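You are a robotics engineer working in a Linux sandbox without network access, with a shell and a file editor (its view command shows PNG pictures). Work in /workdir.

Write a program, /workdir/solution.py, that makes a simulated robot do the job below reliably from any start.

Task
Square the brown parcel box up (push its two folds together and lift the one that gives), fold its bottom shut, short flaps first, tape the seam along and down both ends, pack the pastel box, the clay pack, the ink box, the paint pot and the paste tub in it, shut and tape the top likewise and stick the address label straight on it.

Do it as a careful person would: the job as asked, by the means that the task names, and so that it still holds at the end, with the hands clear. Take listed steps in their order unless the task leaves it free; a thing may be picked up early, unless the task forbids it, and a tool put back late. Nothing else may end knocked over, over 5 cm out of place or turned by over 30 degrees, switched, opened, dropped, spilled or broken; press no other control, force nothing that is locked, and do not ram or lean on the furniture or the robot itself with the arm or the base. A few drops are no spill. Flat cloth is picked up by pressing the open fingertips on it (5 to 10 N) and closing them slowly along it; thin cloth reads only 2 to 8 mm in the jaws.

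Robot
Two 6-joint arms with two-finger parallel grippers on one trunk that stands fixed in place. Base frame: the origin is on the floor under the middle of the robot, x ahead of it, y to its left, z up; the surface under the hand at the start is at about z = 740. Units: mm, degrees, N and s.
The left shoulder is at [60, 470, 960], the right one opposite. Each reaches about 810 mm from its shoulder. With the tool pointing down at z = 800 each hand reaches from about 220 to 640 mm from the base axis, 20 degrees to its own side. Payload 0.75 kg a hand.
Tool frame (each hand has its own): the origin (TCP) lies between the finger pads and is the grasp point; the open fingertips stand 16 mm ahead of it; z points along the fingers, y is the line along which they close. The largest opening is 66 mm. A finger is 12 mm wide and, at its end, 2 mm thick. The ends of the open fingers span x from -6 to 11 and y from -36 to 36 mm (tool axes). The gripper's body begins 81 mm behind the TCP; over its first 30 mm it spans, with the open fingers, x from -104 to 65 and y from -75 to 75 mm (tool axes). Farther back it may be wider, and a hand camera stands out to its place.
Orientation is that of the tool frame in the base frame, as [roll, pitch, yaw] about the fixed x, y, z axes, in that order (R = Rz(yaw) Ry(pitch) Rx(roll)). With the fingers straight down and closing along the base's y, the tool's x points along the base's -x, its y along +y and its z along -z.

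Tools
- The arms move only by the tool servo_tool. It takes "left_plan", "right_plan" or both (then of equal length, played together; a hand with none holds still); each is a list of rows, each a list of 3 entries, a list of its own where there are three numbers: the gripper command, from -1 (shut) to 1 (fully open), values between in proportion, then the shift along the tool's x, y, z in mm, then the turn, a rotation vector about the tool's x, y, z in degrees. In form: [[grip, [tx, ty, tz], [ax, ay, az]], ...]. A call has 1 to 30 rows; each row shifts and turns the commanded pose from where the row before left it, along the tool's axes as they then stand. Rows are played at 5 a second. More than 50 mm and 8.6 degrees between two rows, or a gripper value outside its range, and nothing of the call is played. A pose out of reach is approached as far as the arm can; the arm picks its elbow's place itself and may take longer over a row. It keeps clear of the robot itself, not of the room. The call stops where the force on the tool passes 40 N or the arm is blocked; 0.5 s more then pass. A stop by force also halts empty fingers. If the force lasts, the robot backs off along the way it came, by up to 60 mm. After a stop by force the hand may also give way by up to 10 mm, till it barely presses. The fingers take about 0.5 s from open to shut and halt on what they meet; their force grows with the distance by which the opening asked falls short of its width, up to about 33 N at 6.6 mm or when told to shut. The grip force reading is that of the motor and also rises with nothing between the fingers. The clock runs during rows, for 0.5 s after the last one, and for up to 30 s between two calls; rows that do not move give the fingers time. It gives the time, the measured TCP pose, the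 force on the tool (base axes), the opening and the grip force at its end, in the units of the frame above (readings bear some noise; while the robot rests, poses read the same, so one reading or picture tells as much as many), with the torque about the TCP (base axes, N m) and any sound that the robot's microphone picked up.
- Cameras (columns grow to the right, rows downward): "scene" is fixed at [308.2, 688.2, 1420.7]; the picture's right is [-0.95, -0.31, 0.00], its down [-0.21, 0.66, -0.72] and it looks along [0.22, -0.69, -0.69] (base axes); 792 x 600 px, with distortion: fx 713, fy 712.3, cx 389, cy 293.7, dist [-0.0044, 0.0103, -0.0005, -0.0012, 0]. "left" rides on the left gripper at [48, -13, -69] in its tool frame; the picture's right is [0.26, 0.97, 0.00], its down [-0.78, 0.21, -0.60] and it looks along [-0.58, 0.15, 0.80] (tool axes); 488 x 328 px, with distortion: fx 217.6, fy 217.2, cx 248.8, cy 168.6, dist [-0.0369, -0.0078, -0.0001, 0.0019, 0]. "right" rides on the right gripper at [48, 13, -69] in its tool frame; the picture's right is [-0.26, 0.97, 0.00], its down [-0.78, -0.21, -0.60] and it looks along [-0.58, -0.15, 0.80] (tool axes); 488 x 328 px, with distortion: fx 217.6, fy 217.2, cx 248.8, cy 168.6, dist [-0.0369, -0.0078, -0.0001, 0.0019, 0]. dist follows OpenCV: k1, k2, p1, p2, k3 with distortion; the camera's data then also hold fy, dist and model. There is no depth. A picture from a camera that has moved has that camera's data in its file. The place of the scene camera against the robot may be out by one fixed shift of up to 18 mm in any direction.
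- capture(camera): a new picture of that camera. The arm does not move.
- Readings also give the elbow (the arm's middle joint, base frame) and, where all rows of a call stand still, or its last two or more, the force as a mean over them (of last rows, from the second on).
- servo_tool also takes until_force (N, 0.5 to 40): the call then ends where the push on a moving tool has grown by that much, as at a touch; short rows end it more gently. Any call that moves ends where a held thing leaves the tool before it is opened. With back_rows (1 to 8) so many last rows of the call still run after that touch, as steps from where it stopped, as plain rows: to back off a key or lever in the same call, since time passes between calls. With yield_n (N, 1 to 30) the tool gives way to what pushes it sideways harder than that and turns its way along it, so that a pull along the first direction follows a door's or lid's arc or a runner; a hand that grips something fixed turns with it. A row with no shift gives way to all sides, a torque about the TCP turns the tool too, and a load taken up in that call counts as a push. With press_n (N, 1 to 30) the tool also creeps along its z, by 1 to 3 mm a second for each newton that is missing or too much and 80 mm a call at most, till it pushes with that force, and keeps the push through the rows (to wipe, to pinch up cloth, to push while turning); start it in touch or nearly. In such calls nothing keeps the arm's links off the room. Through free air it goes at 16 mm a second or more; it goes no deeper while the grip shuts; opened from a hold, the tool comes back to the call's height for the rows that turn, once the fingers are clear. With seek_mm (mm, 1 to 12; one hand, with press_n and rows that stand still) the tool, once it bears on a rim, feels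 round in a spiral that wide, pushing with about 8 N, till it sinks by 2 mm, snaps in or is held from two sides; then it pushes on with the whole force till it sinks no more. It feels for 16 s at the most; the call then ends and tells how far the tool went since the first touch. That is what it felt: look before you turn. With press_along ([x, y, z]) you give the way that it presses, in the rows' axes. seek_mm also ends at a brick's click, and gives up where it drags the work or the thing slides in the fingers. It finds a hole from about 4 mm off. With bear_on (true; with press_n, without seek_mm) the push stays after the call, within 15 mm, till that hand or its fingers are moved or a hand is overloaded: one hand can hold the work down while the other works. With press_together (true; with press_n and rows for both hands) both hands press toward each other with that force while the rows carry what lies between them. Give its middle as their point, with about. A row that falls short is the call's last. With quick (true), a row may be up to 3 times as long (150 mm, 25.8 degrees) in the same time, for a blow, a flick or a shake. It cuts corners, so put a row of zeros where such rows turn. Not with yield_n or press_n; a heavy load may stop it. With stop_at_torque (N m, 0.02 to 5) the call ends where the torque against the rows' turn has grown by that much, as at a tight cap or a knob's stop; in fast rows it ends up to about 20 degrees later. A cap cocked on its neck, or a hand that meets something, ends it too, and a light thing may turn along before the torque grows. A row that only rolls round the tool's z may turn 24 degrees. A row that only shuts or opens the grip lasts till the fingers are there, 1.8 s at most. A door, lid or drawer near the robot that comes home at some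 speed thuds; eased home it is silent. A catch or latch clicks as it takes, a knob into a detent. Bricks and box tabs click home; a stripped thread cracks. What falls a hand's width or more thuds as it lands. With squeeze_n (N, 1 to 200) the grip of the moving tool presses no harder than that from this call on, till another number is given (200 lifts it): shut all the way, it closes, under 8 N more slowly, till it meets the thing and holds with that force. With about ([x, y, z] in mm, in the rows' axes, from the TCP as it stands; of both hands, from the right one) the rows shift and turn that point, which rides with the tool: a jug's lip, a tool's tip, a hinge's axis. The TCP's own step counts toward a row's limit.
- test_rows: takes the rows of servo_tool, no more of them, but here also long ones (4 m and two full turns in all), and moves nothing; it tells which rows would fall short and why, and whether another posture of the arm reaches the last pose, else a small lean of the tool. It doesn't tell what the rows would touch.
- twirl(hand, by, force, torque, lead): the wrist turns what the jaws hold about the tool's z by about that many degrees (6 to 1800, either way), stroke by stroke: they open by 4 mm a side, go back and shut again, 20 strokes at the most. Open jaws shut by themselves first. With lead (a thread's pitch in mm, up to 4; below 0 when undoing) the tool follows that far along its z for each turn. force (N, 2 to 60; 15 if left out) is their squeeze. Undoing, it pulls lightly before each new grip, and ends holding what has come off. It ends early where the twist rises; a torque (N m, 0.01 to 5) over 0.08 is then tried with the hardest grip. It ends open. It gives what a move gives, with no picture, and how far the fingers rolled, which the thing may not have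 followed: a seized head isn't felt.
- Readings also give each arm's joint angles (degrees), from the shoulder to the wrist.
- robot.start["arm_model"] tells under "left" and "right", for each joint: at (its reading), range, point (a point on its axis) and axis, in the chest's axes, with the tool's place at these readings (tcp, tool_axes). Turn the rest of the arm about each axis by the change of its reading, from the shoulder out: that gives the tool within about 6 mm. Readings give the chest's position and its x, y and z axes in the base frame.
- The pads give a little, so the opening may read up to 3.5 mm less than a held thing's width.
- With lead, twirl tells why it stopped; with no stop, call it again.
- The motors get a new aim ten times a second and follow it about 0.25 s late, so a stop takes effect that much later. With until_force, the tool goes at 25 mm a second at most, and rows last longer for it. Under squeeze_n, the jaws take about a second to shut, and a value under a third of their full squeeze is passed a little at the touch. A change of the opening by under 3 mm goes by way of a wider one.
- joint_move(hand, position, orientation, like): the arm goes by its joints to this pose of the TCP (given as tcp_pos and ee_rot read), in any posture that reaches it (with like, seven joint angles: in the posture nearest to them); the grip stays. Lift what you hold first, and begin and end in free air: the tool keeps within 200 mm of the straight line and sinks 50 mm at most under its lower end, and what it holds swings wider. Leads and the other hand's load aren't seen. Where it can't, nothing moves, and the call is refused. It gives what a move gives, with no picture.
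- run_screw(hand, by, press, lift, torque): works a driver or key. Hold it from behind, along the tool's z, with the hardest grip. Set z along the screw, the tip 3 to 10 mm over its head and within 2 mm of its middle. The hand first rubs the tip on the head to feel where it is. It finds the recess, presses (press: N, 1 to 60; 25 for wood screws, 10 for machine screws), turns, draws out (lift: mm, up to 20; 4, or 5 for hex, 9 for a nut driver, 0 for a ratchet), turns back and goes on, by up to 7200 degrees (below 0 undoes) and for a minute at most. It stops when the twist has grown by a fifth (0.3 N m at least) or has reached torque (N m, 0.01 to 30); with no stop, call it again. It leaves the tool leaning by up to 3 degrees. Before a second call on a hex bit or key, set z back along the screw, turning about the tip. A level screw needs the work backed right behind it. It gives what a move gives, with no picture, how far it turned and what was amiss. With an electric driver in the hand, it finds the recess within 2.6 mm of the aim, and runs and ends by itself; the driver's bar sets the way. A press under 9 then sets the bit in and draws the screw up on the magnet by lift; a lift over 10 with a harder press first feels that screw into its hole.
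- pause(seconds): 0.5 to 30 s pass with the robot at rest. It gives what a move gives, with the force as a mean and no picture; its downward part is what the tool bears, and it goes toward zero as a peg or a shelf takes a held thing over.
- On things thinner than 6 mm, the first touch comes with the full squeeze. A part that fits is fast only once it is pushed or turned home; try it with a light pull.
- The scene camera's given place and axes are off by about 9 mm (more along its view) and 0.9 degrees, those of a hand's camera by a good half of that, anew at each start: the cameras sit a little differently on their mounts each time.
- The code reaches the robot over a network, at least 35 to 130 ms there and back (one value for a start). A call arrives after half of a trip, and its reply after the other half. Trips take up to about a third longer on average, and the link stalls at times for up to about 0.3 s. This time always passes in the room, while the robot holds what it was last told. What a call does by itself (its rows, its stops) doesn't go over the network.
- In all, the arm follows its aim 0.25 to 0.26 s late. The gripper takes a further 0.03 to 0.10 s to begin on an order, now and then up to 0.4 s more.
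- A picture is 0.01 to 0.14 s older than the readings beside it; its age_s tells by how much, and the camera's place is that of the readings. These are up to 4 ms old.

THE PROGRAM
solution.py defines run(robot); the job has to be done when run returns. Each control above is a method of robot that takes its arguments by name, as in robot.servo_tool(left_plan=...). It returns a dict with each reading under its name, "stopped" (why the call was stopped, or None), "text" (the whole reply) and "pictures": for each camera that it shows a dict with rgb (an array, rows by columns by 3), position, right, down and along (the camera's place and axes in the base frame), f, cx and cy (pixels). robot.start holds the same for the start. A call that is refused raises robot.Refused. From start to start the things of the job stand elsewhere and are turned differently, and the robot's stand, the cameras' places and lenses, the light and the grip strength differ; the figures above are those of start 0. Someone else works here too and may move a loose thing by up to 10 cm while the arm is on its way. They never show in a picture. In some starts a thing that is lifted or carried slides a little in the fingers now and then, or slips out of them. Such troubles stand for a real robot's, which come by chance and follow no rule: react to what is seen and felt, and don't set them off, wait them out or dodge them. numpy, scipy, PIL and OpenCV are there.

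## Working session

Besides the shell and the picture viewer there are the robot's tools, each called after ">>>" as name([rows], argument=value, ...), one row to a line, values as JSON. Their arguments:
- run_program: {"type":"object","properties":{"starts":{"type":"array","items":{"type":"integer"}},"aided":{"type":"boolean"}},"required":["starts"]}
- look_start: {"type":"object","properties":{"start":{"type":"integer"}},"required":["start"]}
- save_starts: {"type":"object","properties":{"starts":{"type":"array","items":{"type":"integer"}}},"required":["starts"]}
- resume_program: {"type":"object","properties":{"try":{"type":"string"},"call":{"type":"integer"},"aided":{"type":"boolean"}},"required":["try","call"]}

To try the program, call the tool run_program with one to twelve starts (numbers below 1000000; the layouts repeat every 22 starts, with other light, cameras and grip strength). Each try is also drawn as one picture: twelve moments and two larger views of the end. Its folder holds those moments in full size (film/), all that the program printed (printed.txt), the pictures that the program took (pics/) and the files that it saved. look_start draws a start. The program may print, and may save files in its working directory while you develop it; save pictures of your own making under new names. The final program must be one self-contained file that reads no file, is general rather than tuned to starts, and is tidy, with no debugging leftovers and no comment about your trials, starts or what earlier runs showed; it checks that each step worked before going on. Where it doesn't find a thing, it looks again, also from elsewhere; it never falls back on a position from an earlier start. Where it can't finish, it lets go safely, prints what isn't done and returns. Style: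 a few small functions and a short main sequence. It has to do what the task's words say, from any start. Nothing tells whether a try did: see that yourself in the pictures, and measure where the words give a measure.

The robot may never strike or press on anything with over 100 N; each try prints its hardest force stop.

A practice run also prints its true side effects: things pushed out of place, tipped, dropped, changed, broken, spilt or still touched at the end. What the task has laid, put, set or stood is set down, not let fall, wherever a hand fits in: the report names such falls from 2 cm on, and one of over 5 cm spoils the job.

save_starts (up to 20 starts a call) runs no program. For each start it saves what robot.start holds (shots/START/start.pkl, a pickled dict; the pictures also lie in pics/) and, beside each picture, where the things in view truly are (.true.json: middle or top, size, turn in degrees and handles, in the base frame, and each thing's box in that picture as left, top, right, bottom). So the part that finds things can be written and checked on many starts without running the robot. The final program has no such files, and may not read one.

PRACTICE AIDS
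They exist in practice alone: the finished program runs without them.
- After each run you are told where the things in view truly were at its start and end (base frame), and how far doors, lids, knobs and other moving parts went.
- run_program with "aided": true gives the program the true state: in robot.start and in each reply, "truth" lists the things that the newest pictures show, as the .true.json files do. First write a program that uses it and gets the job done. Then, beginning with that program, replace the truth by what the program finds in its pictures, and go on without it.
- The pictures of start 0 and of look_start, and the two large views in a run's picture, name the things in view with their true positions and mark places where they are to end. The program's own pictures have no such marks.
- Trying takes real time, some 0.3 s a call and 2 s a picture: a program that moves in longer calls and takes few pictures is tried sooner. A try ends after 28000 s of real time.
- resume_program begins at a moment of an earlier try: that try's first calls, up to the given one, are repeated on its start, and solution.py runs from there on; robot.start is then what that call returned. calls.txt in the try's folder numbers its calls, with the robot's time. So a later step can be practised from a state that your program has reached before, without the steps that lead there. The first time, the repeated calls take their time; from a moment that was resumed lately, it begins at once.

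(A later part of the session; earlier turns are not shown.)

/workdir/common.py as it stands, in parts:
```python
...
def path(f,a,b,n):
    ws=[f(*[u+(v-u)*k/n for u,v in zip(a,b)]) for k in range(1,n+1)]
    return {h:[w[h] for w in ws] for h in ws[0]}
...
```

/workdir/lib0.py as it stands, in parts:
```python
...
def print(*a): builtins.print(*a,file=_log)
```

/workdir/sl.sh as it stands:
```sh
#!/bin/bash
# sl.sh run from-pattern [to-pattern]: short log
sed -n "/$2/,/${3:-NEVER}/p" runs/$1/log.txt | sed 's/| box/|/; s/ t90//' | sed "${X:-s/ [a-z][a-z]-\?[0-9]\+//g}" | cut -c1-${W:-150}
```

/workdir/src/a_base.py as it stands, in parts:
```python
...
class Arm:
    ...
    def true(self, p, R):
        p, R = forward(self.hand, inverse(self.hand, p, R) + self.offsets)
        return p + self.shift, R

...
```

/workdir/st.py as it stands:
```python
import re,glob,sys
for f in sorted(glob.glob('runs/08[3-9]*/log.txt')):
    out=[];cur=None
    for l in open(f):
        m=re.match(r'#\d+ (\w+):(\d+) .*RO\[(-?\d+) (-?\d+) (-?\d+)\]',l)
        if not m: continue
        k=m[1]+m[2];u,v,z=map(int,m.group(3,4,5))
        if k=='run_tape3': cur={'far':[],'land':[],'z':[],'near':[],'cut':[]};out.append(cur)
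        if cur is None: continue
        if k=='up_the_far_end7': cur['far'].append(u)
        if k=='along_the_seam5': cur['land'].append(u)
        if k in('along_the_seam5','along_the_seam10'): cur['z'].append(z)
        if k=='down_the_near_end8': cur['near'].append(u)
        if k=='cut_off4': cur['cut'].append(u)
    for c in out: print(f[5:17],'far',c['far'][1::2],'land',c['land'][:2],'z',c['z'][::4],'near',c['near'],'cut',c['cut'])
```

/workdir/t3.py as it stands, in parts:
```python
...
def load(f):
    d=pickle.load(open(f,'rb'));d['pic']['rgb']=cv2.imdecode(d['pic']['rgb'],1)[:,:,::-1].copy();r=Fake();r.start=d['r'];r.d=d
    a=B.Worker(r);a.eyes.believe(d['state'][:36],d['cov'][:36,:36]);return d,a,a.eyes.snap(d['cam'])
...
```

>>> run_program(starts=[1,3,8,9,13,16], aided=true)

```text
start 1: the program ran to its end; ended at 623 s after 310 calls; force stops 0; side effects: pc paint is still touched; picture: runs/088_start1/film.png
truly, at the start (base frame, mm): brown parcel box middle [467.0, 56.0, 742.0], turned -96.0 degrees; pastel box middle [410.0, 336.0, 757.0], turned 94.0 degrees; brown parcel box inside top [428.0, 60.0, 823.0], turned -96.0 degrees; clay pack middle [493.0, 296.0, 760.0], turned 94.0 degrees; ink box middle [573.0, 296.0, 773.0], turned 94.0 degrees; paint pot middle [486.0, 401.0, 769.0], turned -176.0 degrees; paste tub middle [567.0, 391.0, 764.0], turned -176.0 degrees; address label middle [705.0, -191.0, 815.0], turned -78.0 degrees; brown parcel box back bottom flap middle [364.0, -94.0, 751.0], turned to 0.0 degrees (shut 90.0, open 0.0); brown parcel box back wall middle [450.0, -103.0, 751.0], turned to 178.0 degrees (shut 90.0, open 0.0); brown parcel box front bottom flap middle [382.0, 65.0, 742.0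], turned to 0.0 degrees (shut 90.0, open 0.0); brown parcel box left bottom flap middle [389.0, 95.0, 748.0], turned to 0.0 degrees (shut 90.0, open 0.0); brown parcel box left wall middle [471.0, 86.0, 748.0], turned to 2.0 degrees (shut 90.0, open 0.0); brown parcel box back top flap middle [536.0, -113.0, 751.0], turned to 0.0 degrees (shut 90.0, open 0.0); brown parcel box front top flap middle [553.0, 46.0, 742.0], turned to 0.0 degrees (shut 90.0, open 0.0); brown parcel box left top flap middle [553.0, 77.0, 748.0], turned to 0.0 degrees (shut 90.0, open 0.0)
truly, at the end (base frame, mm): brown parcel box middle [422.0, 96.0, 787.0], turned -28.0 degrees; pastel box middle [362.0, 21.0, 758.0], turned 106.0 degrees; brown parcel box inside top [384.0, 24.0, 748.0], turned -28.0 degrees; clay pack middle [445.0, 24.0, 761.0], turned 15.0 degrees; ink box middle [426.0, -51.0, 775.0], turned 107.0 degrees; paint pot middle [486.0, 402.0, 948.0], turned -177.0 degrees; paste tub middle [567.0, 391.0, 764.0], turned -176.0 degrees; address label middle [705.0, -191.0, 815.0], turned -78.0 degrees; goods tray middle [490.0, 341.0, 745.0], turned 94.0 degrees; brown parcel box front top flap middle [422.0, 95.0, 874.0], turned to 1.0 degrees (shut 90.0, open 0.0); brown parcel box back top flap middle [342.0, -48.0, 874.0], turned to -0.6 degrees (shut 90.0, open 0.0); red tape gun middle [543.0, -380.0, 769.0], turned -16.0 degrees; brown parcel box right top flap middle [481.0, -28.0, 870.0], turned to 0.7 degrees (shut 90.0, open 0.0); brown parcel box back wall middle [342.0, -47.0, 787.0], turned to 88.8 degrees (shut 90.0, open 0.0); brown parcel box left top flap middle [283.0, 77.0, 870.0], turned to -0.1 degrees (shut 90.0, open 0.0); brown parcel box front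 bottom flap middle [403.0, 60.0, 742.0], turned to 90.2 degrees (shut 90.0, open 0.0)
truly, parts that move: brown parcel box back bottom flap turns from 90 (shut) to 0 (open) degrees: 0 at the start, -11.3 to 90.3 on the way, 90 at the end; brown parcel box back wall turns from 90 (shut) to 0 (open) degrees: 178 at the start, 57.1 to 178 on the way, 88.8 at the end; brown parcel box front bottom flap turns from 90 (shut) to 0 (open) degrees: 0 at the start, -4.3 to 90.3 on the way, 90.2 at the end; brown parcel box left bottom flap turns from 90 (shut) to 0 (open) degrees: 0 at the start, 0 to 118.6 on the way, 89.9 at the end; brown parcel box left wall turns from 90 (shut) to 0 (open) degrees: 2 at the start, 2 to 122.9 on the way, 91.2 at the end; brown parcel box back top flap turns from 90 (shut) to 0 (open) degrees: 0 at the start, -3.9 to 1.7 on the way, -0.6 at the end; brown parcel box front top flap turns from 90 (shut) to 0 (open) degrees: 0 at the start, -1.2 to 4.9 on the way, 1 at the end; brown parcel box left top flap turns from 90 (shut) to 0 (open) degrees: 0 at the start, -0.2 to 0 on the way, -0.1 at the end
EXC pack Trouble('a hand fell short')

start 3: the program ran to its end; ended at 476 s after 229 calls; force stops 1, the hardest at 54 N; side effects: pc pastels is still touched; picture: runs/088_start3/film.png
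truly, at the start (base frame, mm): brown parcel box middle [399.0, -77.0, 742.0], turned -96.0 degrees; pastel box middle [339.0, 301.0, 757.0], turned 79.0 degrees; brown parcel box inside top [360.0, -73.0, 823.0], turned -96.0 degrees; clay pack middle [409.0, 242.0, 760.0], turned 79.0 degrees; ink box middle [487.0, 222.0, 773.0], turned 79.0 degrees; paint pot middle [429.0, 345.0, 769.0], turned 169.0 degrees; paste tub middle [505.0, 315.0, 764.0], turned 169.0 degrees; address label middle [617.0, -337.0, 815.0], turned -100.0 degrees; brown parcel box front bottom flap middle [313.0, -68.0, 742.0], turned to 0.0 degrees (shut 90.0, open 0.0); brown parcel box left bottom flap middle [320.0, -39.0, 748.0], turned to 0.0 degrees (shut 90.0, open 0.0); brown parcel box back bottom flap middle [297.0, -227.0, 751.0], turned to 0.0 degrees (shut 90.0, open 0.0); brown parcel box left wall middle [402.0, -47.0, 748.0], turned to 2.0 degrees (shut 90.0, open 0.0); brown parcel box back wall middle [383.0, -236.0, 751.0], turned to 178.0 degrees (shut 90.0, open 0.0); goods tray middle [418.0, 286.0, 745.0], turned 79.0 degrees; brown parcel box left top flap middle [484.0, -55.0, 748.0], turned to 0.0 degrees (shut 90.0, open 0.0); brown parcel box front top flap middle [485.0, -85.0, 742.0], turned to 0.0 degrees (shut 90.0, open 0.0)
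truly, at the end (base frame, mm): brown parcel box middle [409.0, 102.0, 787.0], turned -25.0 degrees; pastel box middle [371.0, 326.0, 757.0], turned 80.0 degrees; clay pack middle [410.0, 242.0, 760.0], turned 79.0 degrees; ink box middle [487.0, 222.0, 773.0], turned 79.0 degrees; paint pot middle [429.0, 345.0, 769.0], turned 169.0 degrees; paste tub middle [505.0, 315.0, 764.0], turned 169.0 degrees; address label middle [617.0, -337.0, 815.0], turned -100.0 degrees; goods tray middle [418.0, 286.0, 745.0], turned 79.0 degrees; brown parcel box front top flap middle [408.0, 102.0, 874.0], turned to 1.3 degrees (shut 90.0, open 0.0); brown parcel box left wall middle [275.0, 74.0, 788.0], turned to 88.4 degrees (shut 90.0, open 0.0); brown parcel box left bottom flap middle [312.0, 58.0, 746.0], turned to 89.9 degrees (shut 90.0, open 0.0); brown parcel box left top flap middle [275.0, 75.0, 870.0], turned to -0.0 degrees (shut 90.0, open 0.0); brown parcel box back bottom flap middle [361.0, -11.0, 742.0], turned to 89.9 degrees (shut 90.0, open 0.0); brown parcel box right bottom flap middle [440.0, -4.0, 746.0], turned to 89.9 degrees (shut 90.0, open 0.0); brown parcel box back top flap middle [343.0, -48.0, 874.0], turned to -0.7 degrees (shut 90.0, open 0.0); brown parcel box right wall middle [477.0, -20.0, 788.0], turned to 88.4 degrees (shut 90.0, open 0.0)
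truly, parts that move: brown parcel box front bottom flap turns from 90 (shut) to 0 (open) degrees: 0 at the start, -4.8 to 90.3 on the way, 90.2 at the end; brown parcel box left bottom flap turns from 90 (shut) to 0 (open) degrees: 0 at the start, 0 to 123.3 on the way, 89.9 at the end; brown parcel box back bottom flap turns from 90 (shut) to 0 (open) degrees: 0 at the start, -11.9 to 90.3 on the way, 89.9 at the end; brown parcel box left wall turns from 90 (shut) to 0 (open) degrees: 2 at the start, 2 to 123.2 on the way, 88.4 at the end; brown parcel box back wall turns from 90 (shut) to 0 (open) degrees: 178 at the start, 56.8 to 178 on the way, 91.6 at the end; brown parcel box left top flap turns from 90 (shut) to 0 (open) degrees: 0 at the start, 0 to 0 on the way, -0 at the end; brown parcel box front top flap turns from 90 (shut) to 0 (open) degrees: 0 at the start, -1.2 to 7.9 on the way, 1.3 at the end; brown parcel box back top flap turns from 90 (shut) to 0 (open) degrees: 0 at the start, -3.7 to 2.7 on the way, -0.7 at the end
EXC pack Trouble('stopped in row 6 (left hand): the force on the tool passed its limit at 54 N (the readings are from after the s

start 8: the program ran to its end; ended at 1144 s after 564 calls; force stops 0; side effects: none; picture: runs/088_start8/film.png
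truly, at the start (base frame, mm): brown parcel box middle [492.0, 20.0, 742.0], turned -81.0 degrees; pastel box middle [387.0, 393.0, 757.0], turned 42.0 degrees; brown parcel box inside top [453.0, 13.0, 823.0], turned -81.0 degrees; clay pack middle [406.0, 303.0, 760.0], turned 42.0 degrees; ink box middle [456.0, 240.0, 773.0], turned 42.0 degrees; paint pot middle [485.0, 373.0, 769.0], turned 132.0 degrees; paste tub middle [527.0, 303.0, 764.0], turned 132.0 degrees; address label middle [692.0, -167.0, 815.0], turned -68.0 degrees; brown parcel box front bottom flap middle [407.0, 6.0, 742.0], turned to 0.0 degrees (shut 90.0, open 0.0); brown parcel box left bottom flap middle [406.0, 36.0, 748.0], turned to 0.0 degrees (shut 90.0, open 0.0); brown parcel box back bottom flap middle [432.0, -152.0, 751.0], turned to 0.0 degrees (shut 90.0, open 0.0); brown parcel box left wall middle [488.0, 50.0, 748.0], turned to 2.0 degrees (shut 90.0, open 0.0); brown parcel box back wall middle [518.0, -138.0, 751.0], turned to 178.0 degrees (shut 90.0, open 0.0); brown parcel box left top flap middle [569.0, 63.0, 748.0], turned to 0.0 degrees (shut 90.0, open 0.0); brown parcel box front top flap middle [578.0, 33.0, 742.0], turned to 0.0 degrees (shut 90.0, open 0.0); brown parcel box back top flap middle [603.0, -124.0, 751.0], turned to 0.0 degrees (shut 90.0, open 0.0)
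truly, at the end (base frame, mm): brown parcel box middle [457.0, 42.0, 787.0], turned -33.0 degrees; address label middle [692.0, -167.0, 815.0], turned -68.0 degrees; brown parcel box left top flap middle [354.0, 11.0, 829.0], turned to 90.0 degrees (shut 90.0, open 0.0); brown parcel box back top flap middle [393.0, -64.0, 833.0], turned to 90.0 degrees (shut 90.0, open 0.0); brown parcel box front top flap middle [435.0, 7.0, 833.0], turned to 90.3 degrees (shut 90.0, open 0.0); brown parcel box back wall middle [371.0, -98.0, 787.0], turned to 91.4 degrees (shut 90.0, open 0.0); brown parcel box left wall middle [320.0, 32.0, 787.0], turned to 88.6 degrees (shut 90.0, open 0.0); brown parcel box right top flap middle [473.0, -67.0, 829.0], turned to 90.0 degrees (shut 90.0, open 0.0); brown parcel box right wall middle [508.0, -89.0, 787.0], turned to 88.6 degrees (shut 90.0, open 0.0); red tape gun middle [463.0, -340.0, 769.0], turned 6.0 degrees; goods tray middle [440.0, 333.0, 745.0], turned 42.0 degrees; label feeder middle [716.0, -157.0, 777.0], turned -68.0 degrees
truly, parts that move: brown parcel box front bottom flap turns from 90 (shut) to 0 (open) degrees: 0 at the start, -4.3 to 90.3 on the way, 90 at the end; brown parcel box left bottom flap turns from 90 (shut) to 0 (open) degrees: 0 at the start, 0 to 120.4 on the way, 89.7 at the end; brown parcel box back bottom flap turns from 90 (shut) to 0 (open) degrees: 0 at the start, -10.9 to 90.3 on the way, 90 at the end; brown parcel box left wall turns from 90 (shut) to 0 (open) degrees: 2 at the start, 2 to 124 on the way, 88.6 at the end; brown parcel box back wall turns from 90 (shut) to 0 (open) degrees: 178 at the start, 56 to 178 on the way, 91.4 at the end; brown parcel box left top flap turns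 from 90 (shut) to 0 (open) degrees: 0 at the start, 0 to 113 on the way, 90 at the end; brown parcel box front top flap turns from 90 (shut) to 0 (open) degrees: 0 at the start, -1.1 to 90.3 on the way, 90.3 at the end; brown parcel box back top flap turns from 90 (shut) to 0 (open) degrees: 0 at the start, -8.8 to 90.3 on the way, 90 at the end
EXC tape_top Trouble('the tape does not stick from end to end')

start 9: the program ran to its end; ended at 1212 s after 590 calls; force stops 0; side effects: none; picture: runs/088_start9/film.png
truly, at the start (base frame, mm): brown parcel box middle [412.0, -66.0, 742.0], turned -73.0 degrees; pastel box middle [615.0, 277.0, 757.0], turned -116.0 degrees; brown parcel box inside top [374.0, -78.0, 823.0], turned -73.0 degrees; clay pack middle [563.0, 353.0, 760.0], turned -116.0 degrees; ink box middle [493.0, 392.0, 773.0], turned -116.0 degrees; paint pot middle [517.0, 258.0, 769.0], turned -26.0 degrees; paste tub middle [451.0, 306.0, 764.0], turned -26.0 degrees; address label middle [691.0, -213.0, 815.0], turned -101.0 degrees; brown parcel box left bottom flap middle [325.0, -62.0, 748.0], turned to 0.0 degrees (shut 90.0, open 0.0); brown parcel box front bottom flap middle [330.0, -92.0, 742.0], turned to 0.0 degrees (shut 90.0, open 0.0); goods tray middle [543.0, 312.0, 745.0], turned -116.0 degrees; brown parcel box left wall middle [403.0, -37.0, 748.0], turned to 2.0 degrees (shut 90.0, open 0.0); brown parcel box left top flap middle [482.0, -13.0, 748.0], turned to 0.0 degrees (shut 90.0, open 0.0); brown parcel box back bottom flap middle [377.0, -244.0, 751.0], turned to 0.0 degrees (shut 90.0, open 0.0); brown parcel box front top flap middle [495.0, -40.0, 742.0], turned to 0.0 degrees (shut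 90.0, open 0.0); brown parcel box back wall middle [460.0, -219.0, 751.0], turned to 178.0 degrees (shut 90.0, open 0.0)
truly, at the end (base frame, mm): brown parcel box middle [459.0, 46.0, 787.0], turned -33.0 degrees; address label middle [691.0, -213.0, 815.0], turned -101.0 degrees; brown parcel box left top flap middle [355.0, 15.0, 829.0], turned to 90.0 degrees (shut 90.0, open 0.0); brown parcel box back top flap middle [392.0, -58.0, 833.0], turned to 90.0 degrees (shut 90.0, open 0.0); brown parcel box front top flap middle [437.0, 11.0, 833.0], turned to 90.3 degrees (shut 90.0, open 0.0); brown parcel box back wall middle [370.0, -92.0, 787.0], turned to 90.0 degrees (shut 90.0, open 0.0); brown parcel box left wall middle [320.0, 37.0, 787.0], turned to 90.0 degrees (shut 90.0, open 0.0); brown parcel box right top flap middle [474.0, -61.0, 829.0], turned to 90.0 degrees (shut 90.0, open 0.0); brown parcel box right wall middle [509.0, -84.0, 787.0], turned to 90.0 degrees (shut 90.0, open 0.0); goods tray middle [543.0, 312.0, 745.0], turned -116.0 degrees; red tape gun middle [476.0, -421.0, 769.0], turned -1.0 degrees; label feeder middle [717.0, -218.0, 777.0], turned -101.0 degrees
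truly, parts that move: brown parcel box left bottom flap turns from 90 (shut) to 0 (open) degrees: 0 at the start, 0 to 122.4 on the way, 89.7 at the end; brown parcel box front bottom flap turns from 90 (shut) to 0 (open) degrees: 0 at the start, -4.6 to 90.3 on the way, 90 at the end; brown parcel box left wall turns from 90 (shut) to 0 (open) degrees: 2 at the start, 2 to 124 on the way, 90 at the end; brown parcel box left top flap turns from 90 (shut) to 0 (open) degrees: 0 at the start, 0 to 111.9 on the way, 90 at the end; brown parcel box back bottom flap turns from 90 (shut) to 0 (open) degrees: 0 at the start, -9.5 to 90.3 on the way, 90 at the end; brown parcel box front top flap turns from 90 (shut) to 0 (open) degrees: 0 at the start, -2.2 to 90.3 on the way, 90.3 at the end; brown parcel box back wall turns from 90 (shut) to 0 (open) degrees: 178 at the start, 56 to 178 on the way, 90 at the end; brown parcel box right bottom flap turns from 90 (shut) to 0 (open) degrees: -0 at the start, -1.5 to 113.8 on the way, 89.7 at the end
EXC tape_top Trouble('the tape does not stick from end to end')

start 13: the program ran to its end; ended at 810 s after 397 calls; force stops 0; side effects: pc carton front top is still touched; picture: runs/088_start13/film.png
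truly, at the start (base frame, mm): brown parcel box middle [465.0, -25.0, 742.0], turned -90.0 degrees; pastel box middle [453.0, 247.0, 757.0], turned 123.0 degrees; brown parcel box inside top [425.0, -25.0, 823.0], turned -90.0 degrees; clay pack middle [544.0, 252.0, 760.0], turned 123.0 degrees; ink box middle [614.0, 291.0, 773.0], turned 123.0 degrees; paint pot middle [488.0, 341.0, 769.0], turned -147.0 degrees; paste tub middle [563.0, 371.0, 764.0], turned -147.0 degrees; address label middle [679.0, -180.0, 815.0], turned -90.0 degrees; goods tray middle [520.0, 290.0, 745.0], turned 123.0 degrees; brown parcel box front bottom flap middle [379.0, -25.0, 742.0], turned to 0.0 degrees (shut 90.0, open 0.0); brown parcel box left bottom flap middle [383.0, 5.0, 748.0], turned to 0.0 degrees (shut 90.0, open 0.0); brown parcel box back bottom flap middle [379.0, -185.0, 751.0], turned to 0.0 degrees (shut 90.0, open 0.0); brown parcel box right bottom flap middle [383.0, -215.0, 745.0], turned to -0.0 degrees (shut 90.0, open 0.0); brown parcel box left wall middle [465.0, 5.0, 748.0], turned to 2.0 degrees (shut 90.0, open 0.0); brown parcel box back wall middle [465.0, -185.0, 751.0], turned to 178.0 degrees (shut 90.0, open 0.0); brown parcel box right wall middle [465.0, -215.0, 745.0], turned to 2.0 degrees (shut 90.0, open 0.0)
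truly, at the end (base frame, mm): brown parcel box middle [454.0, 37.0, 787.0], turned -34.0 degrees; pastel box middle [385.0, -30.0, 758.0], turned 99.0 degrees; brown parcel box inside top [409.0, -31.0, 748.0], turned -34.0 degrees; clay pack middle [470.0, -39.0, 761.0], turned -171.0 degrees; ink box middle [443.0, -110.0, 775.0], turned 103.0 degrees; paint pot middle [369.0, 58.0, 770.0], turned -125.0 degrees; paste tub middle [321.0, -21.0, 765.0], turned 147.0 degrees; address label middle [679.0, -180.0, 815.0], turned -90.0 degrees; brown parcel box left top flap middle [348.0, 9.0, 831.0], turned to 87.1 degrees (shut 90.0, open 0.0); brown parcel box front top flap middle [435.0, 9.0, 855.0], turned to 57.3 degrees (shut 90.0, open 0.0); brown parcel box back top flap middle [360.0, -98.0, 874.0], turned to -1.4 degrees (shut 90.0, open 0.0); brown parcel box right top flap middle [467.0, -69.0, 830.0], turned to 88.3 degrees (shut 90.0, open 0.0); brown parcel box left wall middle [315.0, 32.0, 787.0], turned to 90.9 degrees (shut 90.0, open 0.0); brown parcel box back wall middle [361.0, -97.0, 787.0], turned to 89.1 degrees (shut 90.0, open 0.0); brown parcel box back bottom flap middle [384.0, -63.0, 742.0], turned to 90.0 degrees (shut 90.0, open 0.0); brown parcel box left bottom flap middle [348.0, 9.0, 745.0], turned to 89.7 degrees (shut 90.0, open 0.0)
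truly, parts that move: brown parcel box front bottom flap turns from 90 (shut) to 0 (open) degrees: 0 at the start, -4.2 to 90.3 on the way, 90 at the end; brown parcel box left bottom flap turns from 90 (shut) to 0 (open) degrees: 0 at the start, 0 to 120.4 on the way, 89.7 at the end; brown parcel box back bottom flap turns from 90 (shut) to 0 (open) degrees: 0 at the start, -10.8 to 90.3 on the way, 90 at the end; brown parcel box right bottom flap turns from 90 (shut) to 0 (open) degrees: -0 at the start, -0.3 to 113.8 on the way, 89.7 at the end; brown parcel box left wall turns from 90 (shut) to 0 (open) degrees: 2 at the start, 2 to 125.3 on the way, 90.9 at the end; brown parcel box back wall turns from 90 (shut) to 0 (open) degrees: 178 at the start, 54.7 to 178 on the way, 89.1 at the end; brown parcel box right wall turns from 90 (shut) to 0 (open) degrees: 2 at the start, 2 to 125.3 on the way, 90.9 at the end; brown parcel box right top flap turns from 90 (shut) to 0 (open) degrees: -0 at the start, -0 to 110.8 on the way, 88.3 at the end
EXC fold_top Trouble('stopped in row 5 (right hand): the arm was blocked; the commanded pose is now the measured one')

start 16: the program ran to its end; ended at 337 s after 171 calls; force stops 1, the hardest at 40 N; side effects: pc carton back bottom is still touched; pc carton front bottom is still touched; pc gun is still touched; picture: runs/088_start16/film.png
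truly, at the start (base frame, mm): brown parcel box middle [465.0, -25.0, 742.0], turned -90.0 degrees; pastel box middle [394.0, 222.0, 757.0], turned 172.0 degrees; brown parcel box inside top [425.0, -25.0, 823.0], turned -90.0 degrees; clay pack middle [450.0, 295.0, 760.0], turned 172.0 degrees; ink box middle [465.0, 374.0, 773.0], turned 172.0 degrees; paint pot middle [346.0, 309.0, 769.0], turned -98.0 degrees; paste tub middle [371.0, 386.0, 764.0], turned -98.0 degrees; address label middle [679.0, -180.0, 815.0], turned -90.0 degrees; brown parcel box left bottom flap middle [383.0, 5.0, 748.0], turned to 0.0 degrees (shut 90.0, open 0.0); brown parcel box front bottom flap middle [379.0, -25.0, 742.0], turned to 0.0 degrees (shut 90.0, open 0.0); brown parcel box left wall middle [465.0, 5.0, 748.0], turned to 2.0 degrees (shut 90.0, open 0.0); brown parcel box back bottom flap middle [379.0, -185.0, 751.0], turned to 0.0 degrees (shut 90.0, open 0.0); brown parcel box back wall middle [465.0, -185.0, 751.0], turned to 178.0 degrees (shut 90.0, open 0.0); brown parcel box left top flap middle [547.0, 5.0, 748.0], turned to 0.0 degrees (shut 90.0, open 0.0); goods tray middle [405.0, 301.0, 745.0], turned 172.0 degrees; brown parcel box front top flap middle [551.0, -25.0, 742.0], turned to 0.0 degrees (shut 90.0, open 0.0)
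truly, at the end (base frame, mm): brown parcel box middle [465.0, -3.0, 866.0], turned 142.0 degrees; pastel box middle [394.0, 222.0, 757.0], turned 172.0 degrees; brown parcel box inside top [415.0, -68.0, 906.0], turned 142.0 degrees; clay pack middle [450.0, 295.0, 760.0], turned 172.0 degrees; ink box middle [465.0, 374.0, 773.0], turned 172.0 degrees; paint pot middle [346.0, 309.0, 769.0], turned -98.0 degrees; paste tub middle [371.0, 386.0, 764.0], turned -98.0 degrees; address label middle [679.0, -180.0, 815.0], turned -90.0 degrees; brown parcel box right bottom flap middle [356.0, -24.0, 908.0], turned to 89.7 degrees (shut 90.0, open 0.0); brown parcel box back bottom flap middle [386.0, -97.0, 912.0], turned to 89.6 degrees (shut 90.0, open 0.0); brown parcel box front bottom flap middle [440.0, -35.0, 912.0], turned to 89.9 degrees (shut 90.0, open 0.0); red tape gun middle [496.0, -391.0, 769.0], turned 0.0 degrees; brown parcel box right wall middle [324.0, 2.0, 866.0], turned to 88.1 degrees (shut 90.0, open 0.0); brown parcel box back wall middle [361.0, -129.0, 866.0], turned to 91.9 degrees (shut 90.0, open 0.0); brown parcel box left bottom flap middle [470.0, -109.0, 908.0], turned to 89.7 degrees (shut 90.0, open 0.0); brown parcel box right top flap middle [325.0, 2.0, 784.0], turned to 0.3 degrees (shut 90.0, open 0.0)
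truly, parts that move: brown parcel box left bottom flap turns from 90 (shut) to 0 (open) degrees: 0 at the start, 0 to 123.3 on the way, 89.7 at the end; brown parcel box front bottom flap turns from 90 (shut) to 0 (open) degrees: 0 at the start, -4.2 to 90.3 on the way, 89.9 at the end; brown parcel box left wall turns from 90 (shut) to 0 (open) degrees: 2 at the start, 2 to 122.6 on the way, 88.1 at the end; brown parcel box back bottom flap turns from 90 (shut) to 0 (open) degrees: 0 at the start, -10.7 to 90.3 on the way, 89.6 at the end; brown parcel box back wall turns from 90 (shut) to 0 (open) degrees: 178 at the start, 57.4 to 178 on the way, 91.9 at the end; brown parcel box left top flap turns from 90 (shut) to 0 (open) degrees: 0 at the start, 0 to 0.2 on the way, 0.1 at the end; brown parcel box front top flap turns from 90 (shut) to 0 (open) degrees: 0 at the start, 0 to 4.2 on the way, 3.7 at the end; brown parcel box back top flap turns from 90 (shut) to 0 (open) degrees: 0 at the start, -4.7 to 1.7 on the way, -4.7 at the end
EXC tape_bottom Trouble('stopped in row 1 (right hand): the force on the tool passed its limit at 40 N (the readings are from after the
```

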